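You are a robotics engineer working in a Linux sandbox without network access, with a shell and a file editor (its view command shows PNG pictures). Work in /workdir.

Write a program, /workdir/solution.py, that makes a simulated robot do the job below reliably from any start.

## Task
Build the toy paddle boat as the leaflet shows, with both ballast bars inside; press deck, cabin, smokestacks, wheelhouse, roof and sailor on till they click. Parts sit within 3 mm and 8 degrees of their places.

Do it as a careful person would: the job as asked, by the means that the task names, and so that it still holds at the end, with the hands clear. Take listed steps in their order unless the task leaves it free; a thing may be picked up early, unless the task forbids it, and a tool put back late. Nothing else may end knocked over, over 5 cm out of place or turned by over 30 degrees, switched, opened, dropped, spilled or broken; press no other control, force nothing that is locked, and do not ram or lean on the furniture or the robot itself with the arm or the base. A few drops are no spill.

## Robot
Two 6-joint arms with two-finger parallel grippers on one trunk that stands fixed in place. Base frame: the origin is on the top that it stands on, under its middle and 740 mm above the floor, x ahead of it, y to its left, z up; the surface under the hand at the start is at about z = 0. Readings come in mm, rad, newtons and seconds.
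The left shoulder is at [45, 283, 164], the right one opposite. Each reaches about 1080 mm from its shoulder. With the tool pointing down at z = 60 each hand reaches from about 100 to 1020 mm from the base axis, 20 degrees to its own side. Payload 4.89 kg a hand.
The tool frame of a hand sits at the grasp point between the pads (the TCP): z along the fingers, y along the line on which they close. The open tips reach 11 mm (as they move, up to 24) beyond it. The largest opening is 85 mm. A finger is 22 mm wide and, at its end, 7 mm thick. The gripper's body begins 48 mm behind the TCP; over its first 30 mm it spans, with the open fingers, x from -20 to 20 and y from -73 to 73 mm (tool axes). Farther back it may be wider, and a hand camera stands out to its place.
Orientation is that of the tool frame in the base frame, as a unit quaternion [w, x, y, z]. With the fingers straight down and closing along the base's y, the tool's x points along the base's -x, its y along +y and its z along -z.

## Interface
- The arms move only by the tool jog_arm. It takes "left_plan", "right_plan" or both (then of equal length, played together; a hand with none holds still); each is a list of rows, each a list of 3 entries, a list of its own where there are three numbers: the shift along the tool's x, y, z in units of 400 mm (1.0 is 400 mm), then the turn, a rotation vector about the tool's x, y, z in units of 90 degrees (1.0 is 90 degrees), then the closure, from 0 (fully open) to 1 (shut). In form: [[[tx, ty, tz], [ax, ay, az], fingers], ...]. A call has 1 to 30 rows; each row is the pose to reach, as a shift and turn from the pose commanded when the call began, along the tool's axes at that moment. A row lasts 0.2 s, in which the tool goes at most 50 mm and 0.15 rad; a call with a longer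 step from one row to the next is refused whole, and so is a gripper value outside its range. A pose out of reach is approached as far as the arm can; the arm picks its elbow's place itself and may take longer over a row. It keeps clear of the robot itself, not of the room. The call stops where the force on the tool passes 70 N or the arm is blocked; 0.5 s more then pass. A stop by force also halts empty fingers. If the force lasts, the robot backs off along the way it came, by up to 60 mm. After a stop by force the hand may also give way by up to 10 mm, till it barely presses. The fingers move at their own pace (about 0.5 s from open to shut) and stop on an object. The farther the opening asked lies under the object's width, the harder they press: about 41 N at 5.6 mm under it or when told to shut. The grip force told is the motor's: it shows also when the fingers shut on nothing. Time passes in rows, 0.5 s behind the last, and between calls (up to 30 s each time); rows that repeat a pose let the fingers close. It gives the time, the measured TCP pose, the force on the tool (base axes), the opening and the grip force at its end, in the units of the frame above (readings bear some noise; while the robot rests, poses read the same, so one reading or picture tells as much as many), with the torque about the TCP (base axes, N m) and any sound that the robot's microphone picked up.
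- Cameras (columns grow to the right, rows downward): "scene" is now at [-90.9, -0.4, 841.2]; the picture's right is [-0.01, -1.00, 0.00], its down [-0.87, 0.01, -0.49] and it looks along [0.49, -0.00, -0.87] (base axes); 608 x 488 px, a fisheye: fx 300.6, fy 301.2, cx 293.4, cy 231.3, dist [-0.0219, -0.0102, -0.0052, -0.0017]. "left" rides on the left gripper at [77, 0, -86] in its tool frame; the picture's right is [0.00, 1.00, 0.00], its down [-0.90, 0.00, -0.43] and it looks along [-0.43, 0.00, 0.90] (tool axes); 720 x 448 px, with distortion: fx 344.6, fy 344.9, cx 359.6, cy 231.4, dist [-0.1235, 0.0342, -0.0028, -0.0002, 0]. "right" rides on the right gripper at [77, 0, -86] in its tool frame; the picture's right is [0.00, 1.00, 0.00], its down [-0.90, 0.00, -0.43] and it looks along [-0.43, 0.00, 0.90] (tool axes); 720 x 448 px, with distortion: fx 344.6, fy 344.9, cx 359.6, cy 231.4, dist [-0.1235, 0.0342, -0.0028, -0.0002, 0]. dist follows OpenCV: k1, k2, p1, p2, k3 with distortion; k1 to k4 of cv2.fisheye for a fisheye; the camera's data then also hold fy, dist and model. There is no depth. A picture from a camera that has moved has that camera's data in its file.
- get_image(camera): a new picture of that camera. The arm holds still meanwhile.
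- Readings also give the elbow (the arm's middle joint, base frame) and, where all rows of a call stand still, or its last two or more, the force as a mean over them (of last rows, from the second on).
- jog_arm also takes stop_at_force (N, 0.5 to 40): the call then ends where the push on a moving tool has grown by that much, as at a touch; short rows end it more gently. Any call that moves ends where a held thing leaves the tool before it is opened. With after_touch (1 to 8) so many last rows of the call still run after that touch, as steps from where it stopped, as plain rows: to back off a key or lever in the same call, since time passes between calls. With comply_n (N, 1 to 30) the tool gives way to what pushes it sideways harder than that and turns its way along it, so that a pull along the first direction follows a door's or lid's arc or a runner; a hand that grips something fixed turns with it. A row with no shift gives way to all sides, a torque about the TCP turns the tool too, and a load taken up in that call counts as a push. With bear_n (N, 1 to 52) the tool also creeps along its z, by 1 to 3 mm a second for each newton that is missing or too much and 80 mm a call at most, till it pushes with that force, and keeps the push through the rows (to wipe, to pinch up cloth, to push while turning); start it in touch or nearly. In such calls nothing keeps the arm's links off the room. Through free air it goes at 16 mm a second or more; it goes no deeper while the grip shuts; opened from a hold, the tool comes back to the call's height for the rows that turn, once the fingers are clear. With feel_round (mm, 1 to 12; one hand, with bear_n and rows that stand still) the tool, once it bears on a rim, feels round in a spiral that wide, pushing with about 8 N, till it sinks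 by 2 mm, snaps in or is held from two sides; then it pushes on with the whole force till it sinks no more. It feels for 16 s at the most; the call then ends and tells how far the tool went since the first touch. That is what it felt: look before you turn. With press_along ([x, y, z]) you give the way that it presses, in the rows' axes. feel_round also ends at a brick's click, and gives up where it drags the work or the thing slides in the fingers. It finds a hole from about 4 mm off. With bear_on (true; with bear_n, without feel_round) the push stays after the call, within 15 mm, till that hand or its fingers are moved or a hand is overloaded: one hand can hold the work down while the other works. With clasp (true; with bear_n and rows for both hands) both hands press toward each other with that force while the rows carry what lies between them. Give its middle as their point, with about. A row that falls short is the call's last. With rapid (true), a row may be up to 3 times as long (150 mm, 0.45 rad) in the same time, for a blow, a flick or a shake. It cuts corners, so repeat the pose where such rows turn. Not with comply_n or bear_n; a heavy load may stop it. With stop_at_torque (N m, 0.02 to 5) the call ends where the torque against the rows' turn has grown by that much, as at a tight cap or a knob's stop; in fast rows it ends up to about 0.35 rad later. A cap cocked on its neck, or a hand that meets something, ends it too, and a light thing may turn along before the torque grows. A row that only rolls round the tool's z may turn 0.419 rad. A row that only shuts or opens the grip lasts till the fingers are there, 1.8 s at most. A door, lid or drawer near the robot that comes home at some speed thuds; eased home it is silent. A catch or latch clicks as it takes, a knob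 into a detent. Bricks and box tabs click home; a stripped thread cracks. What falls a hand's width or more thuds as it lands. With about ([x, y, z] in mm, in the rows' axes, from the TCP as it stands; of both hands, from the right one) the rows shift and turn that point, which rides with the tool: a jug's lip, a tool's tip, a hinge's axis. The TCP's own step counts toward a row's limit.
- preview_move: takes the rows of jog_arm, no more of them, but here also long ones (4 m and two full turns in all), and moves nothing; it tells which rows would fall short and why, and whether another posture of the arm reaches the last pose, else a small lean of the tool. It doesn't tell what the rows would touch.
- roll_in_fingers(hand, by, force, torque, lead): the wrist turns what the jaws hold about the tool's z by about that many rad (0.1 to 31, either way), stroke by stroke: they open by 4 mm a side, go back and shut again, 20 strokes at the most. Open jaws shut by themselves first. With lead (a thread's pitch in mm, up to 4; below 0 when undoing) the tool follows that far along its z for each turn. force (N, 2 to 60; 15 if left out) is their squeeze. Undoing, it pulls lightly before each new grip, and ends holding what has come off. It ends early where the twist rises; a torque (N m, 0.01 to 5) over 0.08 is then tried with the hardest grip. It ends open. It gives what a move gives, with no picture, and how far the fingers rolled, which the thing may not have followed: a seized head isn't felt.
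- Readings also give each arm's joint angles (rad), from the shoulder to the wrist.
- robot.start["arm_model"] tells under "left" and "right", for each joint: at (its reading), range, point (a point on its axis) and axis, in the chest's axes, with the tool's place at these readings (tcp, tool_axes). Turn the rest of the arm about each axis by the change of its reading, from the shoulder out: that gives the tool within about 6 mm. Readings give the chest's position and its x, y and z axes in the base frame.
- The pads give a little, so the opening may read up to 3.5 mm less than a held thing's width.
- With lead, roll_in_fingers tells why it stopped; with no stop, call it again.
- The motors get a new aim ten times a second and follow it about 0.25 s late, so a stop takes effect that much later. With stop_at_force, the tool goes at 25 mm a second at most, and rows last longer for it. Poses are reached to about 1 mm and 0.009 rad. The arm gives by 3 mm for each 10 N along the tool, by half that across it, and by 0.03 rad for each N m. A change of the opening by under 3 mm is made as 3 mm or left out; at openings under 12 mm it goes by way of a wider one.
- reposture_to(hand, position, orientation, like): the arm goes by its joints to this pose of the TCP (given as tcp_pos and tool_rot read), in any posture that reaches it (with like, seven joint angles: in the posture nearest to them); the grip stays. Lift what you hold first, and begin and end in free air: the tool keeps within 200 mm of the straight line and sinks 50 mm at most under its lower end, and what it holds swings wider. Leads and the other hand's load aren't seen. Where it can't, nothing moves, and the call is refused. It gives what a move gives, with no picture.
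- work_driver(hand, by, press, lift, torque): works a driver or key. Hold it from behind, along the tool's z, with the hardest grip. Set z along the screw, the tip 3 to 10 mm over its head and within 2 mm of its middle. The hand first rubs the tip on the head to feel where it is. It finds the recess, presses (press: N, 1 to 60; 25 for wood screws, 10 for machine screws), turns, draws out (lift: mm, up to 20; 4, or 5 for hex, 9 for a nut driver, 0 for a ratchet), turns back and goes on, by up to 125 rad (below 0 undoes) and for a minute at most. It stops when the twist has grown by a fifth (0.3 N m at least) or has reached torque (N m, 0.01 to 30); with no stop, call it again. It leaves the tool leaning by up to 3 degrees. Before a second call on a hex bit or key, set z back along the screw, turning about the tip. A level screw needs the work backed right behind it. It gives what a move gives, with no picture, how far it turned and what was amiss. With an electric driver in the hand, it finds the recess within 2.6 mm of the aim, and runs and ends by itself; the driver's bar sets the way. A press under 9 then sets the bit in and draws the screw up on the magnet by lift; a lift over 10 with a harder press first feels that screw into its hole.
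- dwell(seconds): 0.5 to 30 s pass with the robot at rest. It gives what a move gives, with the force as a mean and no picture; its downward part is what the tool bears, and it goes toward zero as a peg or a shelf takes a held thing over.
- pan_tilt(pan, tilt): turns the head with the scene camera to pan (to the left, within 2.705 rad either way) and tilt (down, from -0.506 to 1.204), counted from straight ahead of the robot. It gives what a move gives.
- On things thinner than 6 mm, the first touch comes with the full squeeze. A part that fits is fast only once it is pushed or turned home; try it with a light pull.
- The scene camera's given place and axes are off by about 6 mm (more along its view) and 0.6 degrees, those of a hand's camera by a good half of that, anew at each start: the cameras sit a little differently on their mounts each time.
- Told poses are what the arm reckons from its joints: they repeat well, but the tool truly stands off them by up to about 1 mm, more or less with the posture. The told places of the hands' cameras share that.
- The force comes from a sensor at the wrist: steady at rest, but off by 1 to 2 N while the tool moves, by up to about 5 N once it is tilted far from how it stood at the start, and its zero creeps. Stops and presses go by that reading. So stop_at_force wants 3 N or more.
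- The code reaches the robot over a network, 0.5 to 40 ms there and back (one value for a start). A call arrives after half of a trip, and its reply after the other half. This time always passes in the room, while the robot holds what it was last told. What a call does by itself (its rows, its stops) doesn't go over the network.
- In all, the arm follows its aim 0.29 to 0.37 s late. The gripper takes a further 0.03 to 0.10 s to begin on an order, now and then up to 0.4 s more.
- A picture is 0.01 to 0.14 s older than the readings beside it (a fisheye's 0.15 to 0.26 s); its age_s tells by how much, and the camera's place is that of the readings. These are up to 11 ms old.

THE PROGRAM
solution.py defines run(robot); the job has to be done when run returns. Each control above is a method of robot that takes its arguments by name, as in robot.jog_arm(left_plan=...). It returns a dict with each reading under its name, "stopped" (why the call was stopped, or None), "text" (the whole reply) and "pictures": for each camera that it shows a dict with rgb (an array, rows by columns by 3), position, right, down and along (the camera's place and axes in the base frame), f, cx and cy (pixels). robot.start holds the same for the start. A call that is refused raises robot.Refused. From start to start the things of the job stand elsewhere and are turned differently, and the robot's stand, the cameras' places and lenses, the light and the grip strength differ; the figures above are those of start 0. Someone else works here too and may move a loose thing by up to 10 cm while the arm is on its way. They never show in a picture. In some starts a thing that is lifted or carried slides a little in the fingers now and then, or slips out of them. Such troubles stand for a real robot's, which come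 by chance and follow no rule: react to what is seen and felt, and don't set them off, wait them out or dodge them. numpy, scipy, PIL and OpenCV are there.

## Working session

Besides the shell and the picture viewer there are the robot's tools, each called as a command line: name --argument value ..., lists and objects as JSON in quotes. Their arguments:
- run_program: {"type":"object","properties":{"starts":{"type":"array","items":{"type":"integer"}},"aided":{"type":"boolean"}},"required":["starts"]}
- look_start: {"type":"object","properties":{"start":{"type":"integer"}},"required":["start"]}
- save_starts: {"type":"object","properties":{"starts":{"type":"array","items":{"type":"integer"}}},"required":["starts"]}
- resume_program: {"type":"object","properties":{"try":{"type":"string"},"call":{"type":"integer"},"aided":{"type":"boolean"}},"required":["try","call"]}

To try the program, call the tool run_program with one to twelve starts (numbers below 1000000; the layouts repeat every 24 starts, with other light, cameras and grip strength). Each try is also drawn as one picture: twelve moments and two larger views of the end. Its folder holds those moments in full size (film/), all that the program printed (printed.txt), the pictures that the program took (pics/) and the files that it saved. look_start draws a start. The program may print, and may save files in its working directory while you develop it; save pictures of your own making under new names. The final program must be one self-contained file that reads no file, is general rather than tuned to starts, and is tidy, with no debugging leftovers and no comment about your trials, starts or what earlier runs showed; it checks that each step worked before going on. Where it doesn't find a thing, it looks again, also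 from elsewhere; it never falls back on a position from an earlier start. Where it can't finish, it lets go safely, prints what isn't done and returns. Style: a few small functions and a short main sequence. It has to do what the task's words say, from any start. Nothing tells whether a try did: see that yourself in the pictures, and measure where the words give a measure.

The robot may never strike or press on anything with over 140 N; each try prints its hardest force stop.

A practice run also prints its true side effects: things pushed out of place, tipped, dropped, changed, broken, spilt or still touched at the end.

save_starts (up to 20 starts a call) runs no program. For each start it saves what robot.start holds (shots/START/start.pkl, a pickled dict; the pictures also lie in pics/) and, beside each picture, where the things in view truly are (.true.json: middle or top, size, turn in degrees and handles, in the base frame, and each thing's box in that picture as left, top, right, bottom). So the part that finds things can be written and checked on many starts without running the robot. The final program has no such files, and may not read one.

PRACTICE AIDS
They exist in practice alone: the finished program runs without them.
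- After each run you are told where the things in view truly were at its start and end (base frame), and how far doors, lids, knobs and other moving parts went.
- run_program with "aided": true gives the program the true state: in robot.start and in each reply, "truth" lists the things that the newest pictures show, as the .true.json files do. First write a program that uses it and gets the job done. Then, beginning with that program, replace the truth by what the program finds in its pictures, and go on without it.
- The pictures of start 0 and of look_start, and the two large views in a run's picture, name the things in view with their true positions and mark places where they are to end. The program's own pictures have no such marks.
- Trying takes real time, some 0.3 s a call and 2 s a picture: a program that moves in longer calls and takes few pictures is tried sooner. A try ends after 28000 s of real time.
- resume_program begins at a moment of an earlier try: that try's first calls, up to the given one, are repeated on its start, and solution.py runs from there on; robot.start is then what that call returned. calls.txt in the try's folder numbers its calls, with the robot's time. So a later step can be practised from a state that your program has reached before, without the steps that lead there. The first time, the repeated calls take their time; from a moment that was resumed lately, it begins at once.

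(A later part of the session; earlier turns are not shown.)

```bash
cd /workdir; cat dev/cell.py dev/plan.py
```

```text
from motion import *
from finder import *

# ---------------------------------------------------------------- the robot and what it knows

class Cell:
    def __init__(self, robot):
        self.robot, self.reading = robot, robot.start
        self.random, self.restlessness, self.clicks = np.random.default_rng(0), 0, 0
        self.hull = Part("hull", HULL, [], 1, [], 0)
        self.board, self.leaflet = Thing("board", BOARD), Thing("leaflet", LEAFLET)
        self.parts, self.leaflet_margin, self.adrift = kit(), 40, False
        self.arms, self.active = [Arm(self, "left", 1), Arm(self, "right", -1)], None

    def order(self, control, **arguments):
        try:
            self.reading = getattr(self.robot, control)(**arguments)
        except self.robot.Refused as refusal:
            raise Setback(f"a move was refused: {refusal}") from refusal
        self.clicks += "snap" in self.reading["text"]
        self.leaflet_margin += 15 * ("leant on" in self.reading["text"])

    def scenery(self):
        return [thing for thing in (self.board, self.leaflet, self.hull, *self.parts) if thing.pose is not None]

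    def boat(self):
        return [self.hull, *(part for part in self.parts if part.seat is not None)]

    def boat_top(self):
        return [thing for thing in self.boat() if thing.shape in (HULL, DECK)][-1]

    def free_seats(self, part):
        taken = [other.seat for other in self.parts if other is not part and other.seats is part.seats]
        return [k for k in range(len(part.seats)) if k not in taken]

    def over_hull(self, part):
        return (abs(apply(inv(self.hull.pose), part.centre()) - HULL.centre)[:2] < (113, 40)).all()

    def use(self, arm):
        """Only one arm is out at a time."""
        if self.active not in (None, arm):
            self.active.travel(self.active.berth)
        self.active = arm

    def switching_cost(self, arm):
        return (8 if self.active not in (None, arm) else 0) + (0 if arm.calibrated else 25)

    def viewpoint(self, arm, points, distance, slant, unlike):
        """The best tool pose for a picture of the points, with its cost."""
        points = points.reshape(-1, 3)
        target, ray = points.mean(0), turn(Y, -14)[:3, 2]
        ranges = distance * np.array([1, 1.3, 1.7])
        leans = [np.eye(4)] + [turn(Z, way) @ turn(Y, lean) @ turn(Z, -way) for lean in (15, 30) for way in range(0, 360, 45)]
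        turned = (np.array(leans)[:, None] @ np.array([turn(Z, yaw) @ DOWN for yaw in range(0, 360, 30)])).reshape(-1, 4, 4)
        tools = np.vstack([pose(target) @ turned @ pose(-arm.lens[:3, 3] - far * ray) for far in ranges])
        space = Space(self, arm, without=[arm.load])
        cameras = tools @ arm.lens
        x, y, z = np.einsum("pji,pnj->ipn", cameras[:, :3, :3], points - cameras[:, None, :3, 3])
        framed = (abs(x) < 1.05 * z) & (y > -0.66 * z) & ((y < 0.09 * z) | ((abs(x) < 0.25 * z) & (y < 0.47 * z)))
        steepness = np.degrees(np.arccos(-tools[:, 2, :3] @ ray))
        cost = (space.strain(tools) + 60 * (1 - framed.mean(1)) + np.repeat([0, 7, 16], len(turned))
                + 0.3 * abs(steepness - slant) + 10 * (1 + tools[:, 2, 2]))
        for view in unlike:
            cost += 12 * ramp(unit(cameras[:, :2, 3] - target[:2]) @ unit(view.pose[:2, 3] - target[:2]), -0.3, 1)
            cost += 8 * ramp(cameras[:, :3, 0] @ view.pose[:3, 0], -0.3, 1)
        blinds = np.vstack([apply(thing.pose, thing.shape.triangles) for thing in (self.leaflet, *self.boat())])
        boxes = arm.boxes() if arm.load else gripper_boxes(FULL_OPENING)

        def rate(k):
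            if not space.passable(tools[k:k + 1], boxes):
                return np.inf, None
            return cost[k] + 40 * hidden(cameras[k, :3, 3], points, blinds).mean(), tools[k]

        return cheapest(cost, rate)

    def look(self, points, distance, slant=20, unlike=(), arm=None):
        """Take a picture of the points from about this distance and angle, and from another side than `unlike`."""
        arms = [arm] if arm else [each for each in self.arms if each.load] or self.arms
        options = [(cost + self.switching_cost(each), each, tool) for each in arms
                   for cost, tool in [self.viewpoint(each, points, distance, slant, unlike)]]
        cost, arm, tool = min(options, key=first)
        if np.isinf(cost):
            raise Setback("no arm can take the picture")
        self.use(arm)
        arm.opening = arm.opening if arm.load else FULL_OPENING
        arm.travel(tool)
        return arm.picture()

    def look_twice(self, centre, size, distance, slant):
        points = centre + grid(size, size, size / 2)
        view = self.look(points, distance, slant)
        return [view, self.look(points, distance, slant, [view], self.active)]

    def ground(self, points):
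        return points * (1, 1, 0) + floor(self.board, points)[..., None] * Z

    def shelves(self):
        """Grids of spots on the boat on which a part may come to lie."""
        levels = {HULL: 4, DECK: 36, CABIN: 64}
        return [apply(self.hull.pose, grid(100, 50, 2) + levels[thing.shape] * Z) for thing in self.boat() if thing.shape in levels]

    def track_boat(self, views):
        """Fit the boat anew, as it is light and shifts when touched, and note if it is not there."""
        before = self.hull.pose
        height = floor(self.board, before[:3, 3], overhang=60)
        carry(self.boat(), shift(*before[:2, 3], height) @ turn(Z, heading(before)) @ inv(before))
        fit(self.boat(), views, self.scenery(), (0.4, 0.4, 0.15, 0.001, 0.001, 0.004), (8, 6, 4, 3, 2, 1.5, 1.5))
        edges, paint, shown = evidence(self.boat_top(), views, self.scenery())
        log("  boat", untwist(inv(before) @ self.hull.pose) * [1, 1, 1, 57, 57, 57], np.array([edges, paint, shown]), self.robot.check(self.hull))
        if shown > 0.12:
            self.adrift = edges < 0.3 or paint < 0.4
        if edges < 0.3 or paint < 0.4 or shown < 0.02:
            carry(self.boat(), before @ inv(self.hull.pose))

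    def find_boat(self):
        """Look for the boat round where it was."""
        top = self.boat_top()
        was, centre = top.pose, top.centre()
        views = self.look_twice(centre, 110, 300, 20)
        area = apply(shift(*centre[:2], was[2, 3]), grid(200, 200, 4))
        scenery = [thing for thing in self.scenery() if thing not in self.boat()]
        rating = find(top, views, [area], scenery, top.rests[:1], hops=4)
        found, top.pose = top.pose, was
        log("find boat", rating)
        if rating > 0.2:
            carry(self.boat(), found @ inv(was))
            self.track_boat(views)
        if self.adrift:
            raise Setback("the boat is not to be found")

    def orient(self):
        """Find hull, board and leaflet with the scene camera."""
        for pan in (0, 0.5, -0.5):
            self.order("pan_tilt", pan=pan, tilt=1.05)
            self.order("dwell", seconds=0.5)
            views = [View(self.robot.get_image(camera="scene")["pictures"]["scene"])]
            for spot in seeds(HULL, views, grid(600, 750, 5) + (450, 0, 25), 1):
                best_of(self.hull, poses_round(shift(*spot[:2], BOARD_TOP), (18, 18), 9, range(0, 360, 8), shift(5)), views, 6)
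                fit([self.hull], views, [], ON_THE_LEVEL, (3, 2, 2, 1.5))
                self.board.pose = self.hull.pose @ inv(HULL_ON_BOARD)
                views[0].balance(self.board)
                fit([self.hull, self.board], views, [self.hull], ON_THE_LEVEL)
                behind = self.board.pose @ shift(0, 310, -BOARD_TOP)
                best_of(self.leaflet, poses_round(behind, (210, 105), 15, range(-32, 33, 4)), views, 10)
                sideways = [self.leaflet.pose @ shift(x) for x in range(-120, 121, 10)]
                rating, self.leaflet.pose = max((fit_from(start, self.leaflet, views, [], ON_THE_LEVEL) for start in sideways), key=first)
                log("leaflet", rating)
                if evidence(self.hull, views, [])[1] > 0.75 and rating > 0.3:
                    return
        raise Setback("the hull or the leaflet is not in sight")

    def hull_points(self):
        return apply(self.hull.pose, grid(110, 40, 20) + (-20, 0, 33))

    def calibrate(self, arm):
        """Measure how the hand's camera sits on its mount, from pictures of the bare hull taken from all round."""
        rough, views, marks = not any(each.calibrated for each in self.arms), [], []
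        for distance in (320, 220, 165, 165, 165):
            view = self.look(self.hull_points(), distance, 20, views, arm)
            before = self.hull.pose
            best_of(self.hull, poses_round(before, (12, 12) if views else (44, 44), 4, (-2, 0, 2)), [view], 3)
            find(self.hull, [view], [], self.scenery(), [], hops=10, spread=(10, 10, 6, 0.02, 0.02, 0.05))
            edges, paint, shown = evidence(self.hull, [view], self.scenery())
            log(arm.name, "view", self.hull.pose[:3, 3], np.array([edges, paint, shown]))
            if edges < 0.45 or paint < 0.7 or shown < 0.3:
                self.hull.pose = before
                continue
            views.append(view)
            marks.append(view.project(apply(self.hull.pose, HULL.corners)))
            arm.mount, self.hull.pose = solve_mount(views, marks, before)
            if rough:
                carry([self.board, self.leaflet], self.hull.pose @ inv(before))
            log(arm.name, "calib", untwist(arm.mount) * [1, 1, 1, 1e3, 1e3, 1e3], self.hull.pose[:3, 3], round(heading(self.hull.pose), 2))
        if len(views) < 3:
            raise Setback(f"the {arm.name} camera has too few good views of the hull")
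        for view, seen in zip(views, marks):
            hull = copy.copy(self.hull)
            fit([hull], [view], [self.leaflet], (1, 1, 1, 0.005, 0.005, 0.005), (3, 2, 2, 1.5, 1.5))
            seen[:] = view.project(apply(hull.pose, HULL.corners))
        arm.mount, self.hull.pose = solve_mount(views, marks, self.hull.pose)
        arm.calibrated, self.leaflet_margin = True, 18

    def calibrate_cameras(self):
        """Calibrate the camera of each hand that can get over the hull."""
        def cost(arm):
            return self.viewpoint(arm, self.hull_points(), 220, 20, ())[0]

        for arm in sorted(self.arms, key=cost):
            log("calibration cost", arm.name, cost(arm))
            if not arm.calibrated and (cost(arm) < 35 or not any(each.calibrated for each in self.arms)):
                self.calibrate(arm)

    def survey(self):
        """Find the loose parts in pictures of the board and the table round it."""
        views = [self.look(apply(self.board.pose, grid(140, 180, 30) + (x, -30, 15)), 400, 10) for x in (-270, 0, 270)]
        fit([self.board], views, self.scenery(), ON_THE_LEVEL, (10, 7, 5, 3, 2, 1.5))
        area = self.ground(apply(self.board.pose, grid(480, 300, 3)))
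        loose = [part for part in self.parts if part.seat is None]
        for part in loose:
            part.pose = None
        for part in sorted(loose, key=lambda part: (part.shape.shiny, -np.prod(np.ptp(part.shape.corners, axis=0)))):
            rating = find(part, views, [area], self.scenery(), part.rests if part.fallen else part.rests[:1])
            log("survey", part.name, round(rating, 2), self.robot.check(part))
            if rating < 0.25:
                part.pose = None


def carry(things, change):
    for thing in things:
        thing.pose = change @ thing.pose


def solve_mount(views, marks, guess):
    """The camera's offset on its mount and the level pose of the hull that put the hull's corners on the marks."""
    def unpack(unknowns):
        return twist(unknowns[:6]), guess @ twist([*unknowns[6:8], 0, 0, 0, unknowns[8]])

    def errors(unknowns):
        mount, hull = unpack(unknowns)
        for view in views:
            view.pose = view.told @ mount
        misses = [view.project(apply(hull, HULL.corners)) - seen for view, seen in zip(views, marks)]
        return np.r_[np.ravel(misses) / 3, unknowns[:6] / np.repeat([3, 0.007], 3)]

    solution = least_squares(errors, np.zeros(9), x_scale="jac").x
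    log("  rms", np.sqrt((errors(solution)[:-6].reshape(len(views), -1) ** 2).mean(1)) * 3)
    return unpack(solution)


def log(*words):
    with open("log.txt", "a") as file:
        print(*words, file=file)
from cell import *

# ---------------------------------------------------------------- choosing grasps

PICK_SPREAD, RELEASE_SPREAD = 11, 8
DETOUR_WORTH, DETOUR_COST = 45, 12


class Grasp:
    """A way to hold a part: the tool's pose in the part's frame, the width between the pads and how poor a hold it is."""

    def __init__(self, tool, width, cost=0):
        self.tool, self.width, self.cost = tool, width, cost


@cache
def grasps(part):
    skin, found = part.shape.surface(spacing=0.7)[0], []
    for rank, (pinch, width) in enumerate(part.pinches):
        tip = tip_depth(width)
        for lean, back in itertools.product(range(0, 360 if part.order % 2 else 181, 15), (0, 2, 4, 6)):
            tool = pinch @ turn(Y, lean) @ DOWN @ shift(z=2 - back - tip)
            x, y, z = apply(inv(tool), skin).T
            touched = ramp(tip - z, 0, 3) @ ((abs(y) > width / 2 - 0.4) & (abs(x) < 10) & (z > tip - 37))
            if touched and box_distance(apply(inv(tool), part.shape.cloud), gripper_boxes(width + 3)).min() > 0.7:
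                found.append((touched, rank, tool, width))
    most = max(found, key=first)[0]
    return [Grasp(tool @ flip, width, rank + 4 * np.log2(most / touched) ** 1.3)
            for touched, rank, tool, width in found if touched > 0.15 * most for flip in (np.eye(4), turn(Z, 180))]


def way_in(tool):
    """The direction from which open fingers come down on either side of a part."""
    return unit(Z - tool[2, 1] * tool[:3, 1])


class Stances:
    """The tool poses in which each of some grasps holds a part at each of some targets, with their costs."""

    def __init__(self, space, holds, targets, spread):
        self.space, self.tools = space, targets @ np.array([hold.tool for hold in holds])[:, None]
        self.boxes = [gripper_boxes(min(FULL_OPENING, hold.width + spread), hold.width) for hold in holds]
        lean = np.degrees(np.arccos(np.clip(-self.tools[..., 2, 2], -1, 1)))
        cant = np.degrees(np.arcsin(np.clip(abs(self.tools[..., 2, 1]), 0, 1)))
        self.costs = np.where((lean < 65) & (cant < 35), 0.06 * lean + 0.002 * lean ** 2 + 0.1 * cant, np.inf)
        for costs, tools, boxes in zip(self.costs, self.tools, self.boxes):
            open_to = np.isfinite(costs)
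            costs[open_to] += crowding(space.floor_gap(tools[open_to], boxes)) / 2
        open_to = np.isfinite(self.costs)
        self.costs[open_to] += space.strain(self.tools[open_to], way=[shift(z=z) for z in (0, 70)])

    def best(self, hold):
        def rate(k):
            tool = self.tools[hold, k]
            gap = np.inf
            for up in (0, 7, 15, 25, 40, 60):
                gap = min(gap, self.space.hand_gap(pose(up * way_in(tool)) @ tool, self.boxes[hold])) if gap else 0
            return self.costs[hold, k] + crowding(gap), tool

        return cheapest(self.costs[hold], rate)


def crowding(gap):
    return np.where(gap > 0.8, 8 / np.clip(gap, 0.8, 10) - 0.8, np.inf)


def seat_targets(cell, part):
    return np.vstack([cell.hull.pose @ shift(z=part.drop) @ part.seats[k] @ part.likenesses for k in cell.free_seats(part)])


def choose_grasp(cell, part, targets):
    """The best (arm, grasp, tool pose) to pick a part up so that it can be put down at one of the targets."""
    holds, options = grasps(part), []
    for arm in cell.arms:
        space = Space(cell, arm, without=[part])
        picks = Stances(space, holds, part.pose @ part.likenesses, PICK_SPREAD)
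        usable = np.flatnonzero(np.isfinite(picks.costs.min(1)))
        if len(usable):
            places = Stances(space, [holds[k] for k in usable], targets, RELEASE_SPREAD)
            own = np.array([holds[k].cost for k in usable]) + cell.switching_cost(arm)

            def rate(k):
                cost, tool = picks.best(usable[k])
                return own[k] + cost + (places.best(k)[0] if np.isfinite(cost) else 0), (arm, holds[usable[k]].width, tool)

            options.append(cheapest(own + picks.costs[usable].min(1) + places.costs.min(1), rate))
    return min(options, key=first, default=(np.inf, None))


def stance_for(cell, arm, targets):
    """The tool pose that puts the load at the best of the targets; the fingers may touch down a little before it."""
    for lift in (0, 2, 5):
        space, hold = Space(cell, arm, without=[arm.load]), Grasp(inv(arm.grip), arm.width)
        cost, tool = Stances(space, [hold], shift(z=lift) @ targets, RELEASE_SPREAD).best(0)
        if np.isfinite(cost):
            return shift(z=-lift) @ tool
    raise Setback(f"the {arm.load.name} can't be put down as it is held")


def free_spots(cell, part, count=3):
    """Spots on the board with room round them, near the boat."""
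    size = part.shape.radius
    spots = apply(cell.board.pose, grid(*BOARD_SIZE - min(size, 45) - 15, 10).reshape(-1, 3))
    things = [thing for thing in cell.scenery() if thing is not part]
    room = cKDTree(np.vstack([apply(thing.pose, thing.shape.cloud)[:, :2] for thing in things])).query(spots[:, :2])[0] - size
    chosen = []
    for k in np.argsort(0.1 * norm(spots - cell.hull.centre()) - np.minimum(room, 50)):
        if len(chosen) < count and room[k] > -0.1 * size and all(norm(spots[k] - spot) > 120 for spot in chosen):
            chosen.append(spots[k])
    return chosen


def resting_places(cell, part):
    """Poses in which a part can be laid down on the board."""
    places = []
    for rest in part.rests:
        corners, centre = apply(rest, part.shape.corners), apply(rest, part.shape.centre)
        if norm(corners[corners[:, 2] < 0.5, :2] - centre[:2]).max() > 0.3 * centre[2]:
            yaws = [0] if part.order == ROUND and abs(rest[2, 2]) > 0.9 else range(0, 360, 60)
            places += [pose(spot) @ turn(Z, yaw) @ shift(*-centre[:2]) @ rest for spot in free_spots(cell, part) for yaw in yaws]
    return places


def plan_transfer(cell, part):
    """How to pick a part up and the poses to bring it to: its seats, or a resting place from which to reach them."""
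    seats, start = seat_targets(cell, part), part.pose
    direct, pick = choose_grasp(cell, part, seats)
    best = direct, (pick, cell.hull, seats)
    if direct > DETOUR_WORTH:
        for place in resting_places(cell, part):
            cost, pick = choose_grasp(cell, part, place @ part.likenesses)
            if cost + DETOUR_COST < best[0]:
                part.pose = place
                onward = DETOUR_COST + min(choose_grasp(cell, part, seats)[0], 200)
                best, part.pose = min(best, (cost + onward, (pick, cell.board, place @ part.likenesses)), key=first), start
    log("plan", part.name, round(direct, 1), round(best[0], 1))
    if np.isinf(best[0]):
        raise Setback(f"no hand can take the {part.name}")
    return best[1]
```

```bash
cd /workdir; cat dev/motion.py dev/parts.py
```

```text
from vision import *

# ---------------------------------------------------------------- moving an arm


class Setback(Exception):
    """A step did not work out."""


def between(start, end, fractions):
    step = untwist(inv(start) @ end)
    return np.array([start @ twist(step * fraction) for fraction in fractions])


class Arm(Kinematics):
    def __init__(self, cell, name, side):
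        start = cell.robot.start
        model = start["arm_model"][name]
        super().__init__(side, np.add(model["point"][0], start["chest position"]), np.delete(model["range"], 2, 0))
        self.cell, self.name, self.opening = cell, name, FULL_OPENING
        self.lens = inv(self.pose()) @ View(start["pictures"][name]).told
        self.mount, self.calibrated = np.eye(4), False
        self.load = self.grip = self.width = self.berth = None

    def read(self, key):
        return np.array(self.cell.reading[f"{self.name}_{key}"])

    def pose(self):
        return pose(self.read("tcp_pos"), Rotation.from_quat(np.roll(self.read("tool_rot"), -1)).as_matrix())

    def angles(self):
        return np.delete(self.read("joint angles"), 2)

    def boxes(self):
        """Boxes round the hand and what it holds."""
        if not self.load:
            return gripper_boxes(self.opening)
        corners = apply(self.grip, self.load.shape.corners)
        return np.concatenate([gripper_boxes(self.read("grip_width")), [[corners.min(0), corners.max(0)]]])

    def play(self, tools, **options):
        """Run through the tool poses; tells why the robot stopped, if it did."""
        for done in range(0, len(tools), 30):
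            steps = [untwist(inv(self.pose()) @ tool) for tool in tools[done:done + 30]]
            rows = [[list(step[:3] / 400), list(step[3:] * 2 / np.pi), 1 - self.opening / FULL_OPENING] for step in steps]
            self.cell.order("jog_arm", **{f"{self.name}_plan": rows}, **options)
            self.follow_load()
            if self.cell.reading["stopped"]:
                break
        return self.cell.reading["stopped"]

    def follow_load(self):
        part = self.load
        if part:
            part.pose = self.pose() @ self.grip
            if self.read("grip_width") < self.width - 4.5:
                self.load, part.fallen = None, True
                raise Setback(f"the {part.name} slipped out of the fingers")

    def reach(self, tools):
        stopped = self.play(tools)
        if stopped or norm(self.pose()[:3, 3] - tools[-1][:3, 3]) > 6:
            raise Setback(f"the {self.name} arm fell short: {stopped or 'out of reach'}")

    def line(self, goal, stride):
        step = untwist(inv(self.pose()) @ goal)
        count = int(max(norm(step[:3]) / stride, norm(step[3:]) / 0.1)) + 1
        return between(self.pose(), goal, np.arange(1, count + 1) / count)

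    def move(self, goal, stride=20):
        self.reach(self.line(goal, stride))

    def feel(self, goal, stride=2, force=4):
        """Move gently toward the goal; tells whether a touch ended the move."""
        return bool(self.play(self.line(goal, stride), stop_at_force=force))

    def feel_round(self):
        """Feel for the seat in a spiral; tells whether the load sank into it."""
        return "sank" in (self.play([self.pose()] * 2, bear_n=9, feel_round=4, press_along=list(-self.pose()[2, :3])) or "")

    def set_fingers(self, opening):
        self.opening = float(np.clip(opening, 0, FULL_OPENING))
        self.play([self.pose()])

    def headroom(self, tool):
        """How far the hand and its load must rise from a pose to be above everything near them."""
        points = Space(self.cell, self, without=[self.load]).points
        top = points[norm(points[:, :2] - tool[:2, 3]) < 130, 2].max(initial=45)
        return max(0, top + 11 - apply(tool, box_corners(self.boxes()))[:, 2].min())

    def rise(self):
        self.play(self.line(shift(z=self.headroom(self.pose())) @ self.pose(), 10))

    def release(self, spread):
        self.load = None
        self.set_fingers(self.width + spread)
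        self.rise()

    def fold(self):
        """Raise the forearm, then lean back, which takes the arm away from whatever stands on the table."""
        swivel, lean, *_, roll = self.angles()
        for lean, forearm in ((lean, max(0.9, lean + 0.5)), (-0.55, 0.75)):
            goal = np.array([swivel, lean, forearm - lean, forearm, np.pi / 2, roll])
            self.reach(self.tool(np.linspace(self.angles(), goal, int(abs(goal - self.angles()).max() / 0.05) + 2)[1:]))
        self.berth = self.pose()

    def leg(self, start, end):
        """Joint angles along a straight line between two postures."""
        a, b = self.tool([start, end])
        count = int(max(norm(a[:3, 3] - b[:3, 3]) / 30, abs(end - start).max() / 0.08)) + 1
        while True:
            share = np.linspace(0, 1, count + 1)
            tools = a + (b - a) * share[:, None, None]
            tools[:, :3, 2] = unit(tools[:, :3, 2])
            q = self.joints(tools, roll=start[5] + (end[5] - start[5]) * share)
            if count > 150 or not abs(np.diff(q, axis=0)).sum(1).max() > 0.2 and largest_turn(self.tool(q)) < 0.13:
                return q
            count += count // 3 + 1

    def routes(self, goal):
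        """Ways to the goal, the lowest and most direct first, each as the postures at its corners."""
        start = self.pose()

        def raised(tool, level):
            return self.joints(shift(z=max(0, level - tool[2, 3])) @ tool)[0]

        origin, last = self.angles(), self.joints(goal)[0]
        for level in (0, 70, 85, 100, 120, 145, 180, 230, 300, 380):
            yield [origin, raised(start, level), raised(goal, level), last]
        for _ in range(150):
            level = self.cell.random.uniform(80, 450)
            middle = (start[:3, 3] + goal[:3, 3]) / 2 + self.cell.random.normal(0, 130, 3)
            via = self.joints(pose([*middle[:2], level]) @ DOWN, roll=(origin[5] + last[5]) / 2)[0]
            yield [origin, raised(start, min(level, 150)), via, raised(goal, min(level, 150)), last]

    def travel(self, goal):
        """Go to a pose by a way that is clear of everything known."""
        space = Space(self.cell, self, without=[self.load])
        least = min(0, np.nanmin(space.arm_gap(np.array([self.angles(), self.joints(goal)[0]]))) - 2)
        for corners in self.routes(goal):
            if np.isnan(corners).any():
                continue
            legs = [self.leg(a, b) for a, b in zip(corners, corners[1:])]
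            if all(len(q) < 150 and (space.arm_gap(q) > least).all() for q in legs) and \
                    all(space.passable(self.tool(q), self.boxes()) for q in legs[1:-1]):
                for q in legs:
                    if abs(q[-1] - q[0]).max() > 0.006:
                        self.reach(self.tool(q[1:]))
                return self.move(goal) if norm(self.pose()[:3, 3] - goal[:3, 3]) > 2 else None
        raise Setback(f"the {self.name} arm has no clear way")

    def picture(self):
        self.cell.order("dwell", seconds=0.5)
        self.follow_load()
        hand = [prism("black", rectangle(*(high - low)[:2] / 2, *(high + low)[:2] / 2), low[2], high[2], at=self.pose())
                for low, high in gripper_boxes(self.read("grip_width")) + [[-0.5], [0.5]]]
        view = View(self.cell.robot.get_image(camera=self.name)["pictures"][self.name], self.mount, Shape(*hand).triangles)
        view.balance(self.cell.board)
        return view


def largest_turn(tools):
    cosines = (np.einsum("nij,nij->n", tools[1:, :3, :3], tools[:-1, :3, :3]) - 1) / 2
    return np.arccos(np.clip(cosines, -1, 1)).max()


class Space:
    """Clearances of one arm and its hand from all that is known to stand around."""

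    def __init__(self, cell, arm, without=(), above=-np.inf):
        self.cell, self.arm = cell, arm
        things = [thing for thing in cell.scenery() if thing not in (cell.leaflet, *without)]
        self.points = np.vstack([apply(thing.pose, thing.shape.cloud) for thing in things])
        self.tree, self.points = cKDTree(self.points[::5]), self.points[self.points[:, 2] > above]
        other = next(other for other in cell.arms if other is not arm)
        resting = other.spheres(other.joints(other.berth))[0]
        self.fixed, self.fixed_radii = np.vstack([POLE, resting]), np.r_[POLE_RADII, other.RADII + 15]

    def arm_gap(self, q):
        """Room to spare round the arm in each posture; NaN where there is no posture."""
        gaps, known = np.full(len(q), np.nan), ~np.isnan(q).any(1)
        if known.any():
            spheres, radii, outer = self.arm.spheres(q[known]), self.arm.RADII, slice(22, 44)
            gaps[known] = np.min([
                (leaflet_gap(self.cell.leaflet.pose, spheres) - radii).min(1) - self.cell.leaflet_margin,
                sphere_gap(spheres, radii, self.fixed, self.fixed_radii),
                (self.tree.query(spheres[:, outer], distance_upper_bound=85)[0] - radii[outer]).min(1) - 10,
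                (spheres[:, outer, 2] - radii[outer]).min(1) - 25,
                self.arm.self_gap(spheres)], 0)
        return gaps

    def floor_gap(self, tools, boxes):
        corners = box_corners(boxes) @ tools[:, :3, :3].transpose(0, 2, 1) + tools[:, None, :3, 3]
        return (corners[..., 2] - floor(self.cell.board, corners, overhang=4)).min(1)

    def hand_gap(self, tool, boxes, enough=10):
        """The hand's distance from the things on the table, up to `enough`."""
        low, high = (apply(tool, box_corners(boxes)).min(0) - enough, apply(tool, box_corners(boxes)).max(0) + enough)
        x, y, z = self.points.T
        near = self.points[(x > low[0]) & (x < high[0]) & (y > low[1]) & (y < high[1]) & (z > low[2])]
        return box_distance(apply(inv(tool), near), boxes).min(initial=enough)

    def passable(self, tools, boxes):
        corners = box_corners(boxes) @ tools[:, :3, :3].transpose(0, 2, 1) + tools[:, None, :3, 3]
        level = 52 if all(part.pose is not None for part in self.cell.parts) else 85
        return (corners[..., 2].min() > level and leaflet_gap(self.cell.leaflet.pose, corners).min() > 8
                and all(self.hand_gap(tool, boxes) >= 10 for tool in tools))

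    def strain(self, tools, way=(np.eye(4),)):
        """The cost of each tool pose for the arm, infinite if it can't also be held after each shift of `way`."""
        q = self.arm.joints(tools)
        gaps = np.min([self.arm_gap(self.arm.joints(step @ tools)) for step in way], 0)
        with np.errstate(invalid="ignore"):
            cost = (10 * ramp(gaps, 30, 0) + 10 * ramp(self.arm.room(q), 0.3, 0) + abs(q - self.arm.angles()).max(1)
                    + self.cell.random.uniform(0, 1e-3 + self.cell.restlessness, len(q)))
            return np.where(gaps > 0, cost, np.inf)


def box_corners(boxes):
    return boxes[:, list(itertools.product((0, 1), repeat=3)), [0, 1, 2]].reshape(-1, 3)
from geo import *

# ---------------------------------------------------------------- the toy, its board and the leaflet
# The boat's x runs to the bow. A part's z runs up from its foot, or along the bar and the wheel's axle.

BOARD_TOP = 9.0
LYING = turn(X, 90)


def boat_outline(inset=0.0):
    half = np.array([(91.8, 3), (85, 10.2), (67, 24.4), (42, 35.4), (12, 39.9), (-84, 39.9), (-89.8, 34)])
    outline = np.vstack([half, half[::-1] * [1, -1]])
    ahead = unit(np.roll(outline, -1, 0) - outline) @ [[0, 1], [-1, 0]]
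    behind = np.roll(ahead, 1, 0)
    return outline + inset * (ahead + behind) / (1 + (ahead * behind).sum(1))[:, None]


def pocket(x):
    outer, inner = rectangle(23.4, 10.4, x), rectangle(21.2, 8.2, x)
    return loft("red", (outer, 4), (outer, 6.8), (inner, 6.8), (inner, 4.1))


def fork(y):
    profiles = ([(-134.4, 12.6), (-125.4, 12.6), (-125.4, 28.7), (-128.2, 31.7), (-134.4, 31.7)],
                [(-125.4, 12.6), (-118, 12.6), (-118, 21), (-125.4, 21)],
                [(-118, 12.6), (-89.8, 12.6), (-89.8, 31.7), (-115.2, 31.7), (-118, 28.7)])
    return [prism("red", profile, y - 2.9, y + 2.9, at=LYING) for profile in profiles]


def stud(colour, radius, foot, top, x, y=0.0):
    return lathe(colour, (radius, foot), (radius, top - 1), (radius - 1, top), x=x, y=y)


HULL = Shape(loft("red", (boat_outline(), 0), (boat_outline(), 31.6), (boat_outline(2.7), 31.6), (boat_outline(2.7), 4)),
             pocket(-50), pocket(10), *fork(25.5), *fork(-25.5))
BEVELLED = np.array([(7, 6.5), (6.5, 7), (-6.5, 7), (-7, 6.5), (-7, -6.5), (-6.5, -7), (6.5, -7), (7, -6.5)])
BAR = Shape(loft("steel", (BEVELLED * 0.93, -20), (BEVELLED, -19.5), (BEVELLED, 19.5), (BEVELLED * 0.93, 20)), shiny=True)
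WHEEL = Shape(lathe("yellow", (3, -31), (3, -20), (18.8, -20), (18.8, -17), (3, -17),
                    (3, 17), (18.8, 17), (18.8, 20), (3, 20), (3, 31)))
DECK = Shape(prism("yellow", boat_outline(3.3), 0, 5.1), prism("yellow", boat_outline(), 5.1, 8.7),
             prism("yellow", rectangle(27.7, 14.6, -26), 8.7, 21.1),
             stud("yellow", 3.85, 8.7, 15.7, -77), stud("yellow", 4.8, 8.7, 21.6, 30),
             lathe("yellow", (7.8, 8.7), (7.8, 24.9), (5.8, 24.9), (4.3, 23.4), (4.3, 9), x=60))
CABIN = Shape(prism("white", rectangle(37, 23, radius=3), 0, 27.7), prism("white", rectangle(8.6, 8.6, 19), 27.7, 35),
              stud("white", 4.3, 27.7, 35.7, -22, 11.5), stud("white", 4.3, 27.7, 35.7, -22, -11.5))
STACK = Shape(lathe("red", (5, 8), (5.8, 0), (7.9, 0), (7.9, 31, "black"), (7.9, 39.4), (7.5, 39.8, "red"), (5.7, 39.8, "black")))
WHEELHOUSE = Shape(prism("blue", rectangle(16.9, 16.9, radius=3), 0, 24.7), prism("blue", rectangle(6.6, 6.6), 24.7, 30.4))
ROOF = Shape(loft("green", (rectangle(6.9, 6.9, radius=0.1), 6), (rectangle(6.9, 6.9, radius=0.1), 0),
                  (rectangle(20, 20, radius=5), 0), (rectangle(20, 20, radius=5), 9.4)))
RING = Shape(lathe("orange", (7.3, 0), (12.6, 0), (14.1, 1.6), (14.7, 4.5), (14.1, 7.4), (12.6, 9),
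                   (7.3, 9), (5.8, 7.5), (5.8, 1.5), (7.3, 0.01)))
SAILOR = Shape(lathe("blue", (8.3, 0), (8.3, 18.9), (4.3, 22, "wood"), (6.5, 24.2), (6.5, 31.9, "white"),
                     (7.7, 32), (7.7, 36), (6.2, 37)))
MAST = Shape(lathe("white", (4, 0), (4, 50.9, "green"), (7.4, 51), (7.4, 63), (4.5, 66)))

BOARD_SIZE = np.array([335.0, 140.0])
BOARD = Shape(prism("board", rectangle(*BOARD_SIZE, radius=10), -BOARD_TOP, 0),
              *[prism("wood", rectangle(10, 4, x, y), 0, 5) for x in (-25, 41) for y in (-5, 85)],
              *[prism("wood", rectangle(3, 23, x, -60), 0, 4) for x in (-254, -286)],
              prism("white", rectangle(49.5, 6.8, -272.5, -127.2), 0, 0.3),
              lathe("wood", (11, 0), (11, 16), (5, 16), (5, 1), x=45, y=-85))
HULL_ON_BOARD = shift(43.3, 40)
LEAFLET = Shape(prism("white", rectangle(210, 152, y=152), -1, 1, at=shift(y=-96) @ turn(X, 59.65)),
                prism("white", rectangle(210, 96.5), 0, 3))


def floor(board, points, overhang=0):
    """The height of the board or the table under points."""
    return BOARD_TOP * (abs(apply(inv(board.pose), points)[..., :2]) < BOARD_SIZE + overhang).all(-1)


class Thing:
    def __init__(self, name, shape, pose=None):
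        self.name, self.shape, self.pose = name, shape, pose

    def centre(self):
        return apply(self.pose, self.shape.centre)


class Part(Thing):
    """A loose part.

    seats:   its possible places in the hull's frame
    order:   how many turns about its z leave it looking the same; `reversible` if it may be turned end over end
    pinches: (frame on the line between the finger tips, closing along the frame's y; width) for each way to hold it
    entry:   how far above its seat it first meets the boat when it is off the mark
    button:  where to press it, if it clicks
    drop:    how far above its seat it is let go, if the boat would tip under the hand there
    """

    def __init__(self, name, shape, seats, order, pinches, entry, button=None, drop=0, reversible=False, lying=False):
        super().__init__(name, shape)
        self.seats, self.order, self.pinches, self.entry, self.button, self.drop = seats, order, pinches, entry, button, drop
        flips = [np.eye(4)] + [pose(shape.centre) @ turn(Y, 180) @ pose(-shape.centre)] * reversible
        self.likenesses = np.array([flip @ turn(Z, 360 * k / order) for flip in flips for k in range(order)])
        self.reversible, self.seat, self.presses, self.clicked, self.fallen = reversible, None, 0, False, False
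        self.rests = []
        for rest in [LYING] * lying + [turn(axis, degrees) for axis in (X, Y) for degrees in (0, 90, -90, 180)]:
            if all((self.likenesses[:, :3, :3] @ known[2, :3] @ rest[2, :3]).max() < 0.9 for known in self.rests):
                self.rests.append(pose(-apply(rest, shape.beacon[1]) * (1, 1, 0) - apply(rest, shape.corners).min(0) * Z) @ rest)


ROUND = 24


def kit():
    """The parts in the leaflet's order."""
    pockets = [shift(x, 0, 11) @ turn(Y, 90) for x in (-50, 10)]
    bar_pinches = [(shift(), 14), (shift(z=8), 14), (LYING, 40), (LYING @ shift(x=5), 40)]
    wheel_pinches = [(LYING @ shift(z=7), 40), (LYING @ shift(z=12), 40), (shift(z=18.5), 37.6), (shift(z=30), 6)]
    deck_pinches = [(shift(-12, 0, 13), 29.2), (shift(-30, 0, 13), 29.2), (shift(-26, 0, 13) @ turn(Z, 90), 55.4)]
    stack_pinches = [(shift(z=22), 15.8), (shift(z=28), 15.8), (shift(z=19.9) @ LYING, 39.8)]
    sailor_pinches = [(shift(z=10), 16.6), (shift(z=15), 16.6), (shift(z=18.5) @ LYING, 37)]
    funnels = [shift(-48, y, 64) for y in (11.5, -11.5)]
    return [
        *[Part("ballast bar", BAR, pockets, 4, bar_pinches, 3, reversible=True, lying=True) for _ in pockets],
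        Part("paddle wheel", WHEEL, [shift(-121.7, 0, 24) @ LYING], ROUND, wheel_pinches, 8, drop=5, reversible=True, lying=True),
        Part("deck", DECK, [shift(z=27)], 1, deck_pinches, 5, button=(-12, 0, 21.1)),
        Part("cabin", CABIN, [shift(-26, 0, 36)], 1, [(shift(z=13), 46), (shift(z=13) @ turn(Z, 90), 74)], 12, button=(-4, 0, 27.7)),
        *[Part("smokestack", STACK, funnels, ROUND, stack_pinches, 8, button=(0, 0, 39.8), lying=True) for _ in funnels],
        Part("wheelhouse", WHEELHOUSE, [shift(-7, 0, 64)], 4, [(shift(z=12), 33.8)], 7, button=(0, 0, 30.4)),
        Part("roof", ROOF, [shift(-7, 0, 89)], 4, [(shift(z=4), 40)], 6, button=(0, 0, 9.4)),
        Part("life ring", RING, [shift(30, 0, 36)], ROUND, [(shift(z=3.8), 29.4)], 12, reversible=True),
        Part("sailor", SAILOR, [shift(-77, 0, 36)], ROUND, sailor_pinches, 7, button=(0, 0, 37), lying=True),
        Part("mast", MAST, [shift(60, 0, 36)], ROUND, [(shift(z=54), 14.8), (shift(z=38), 8)], 16)]
```

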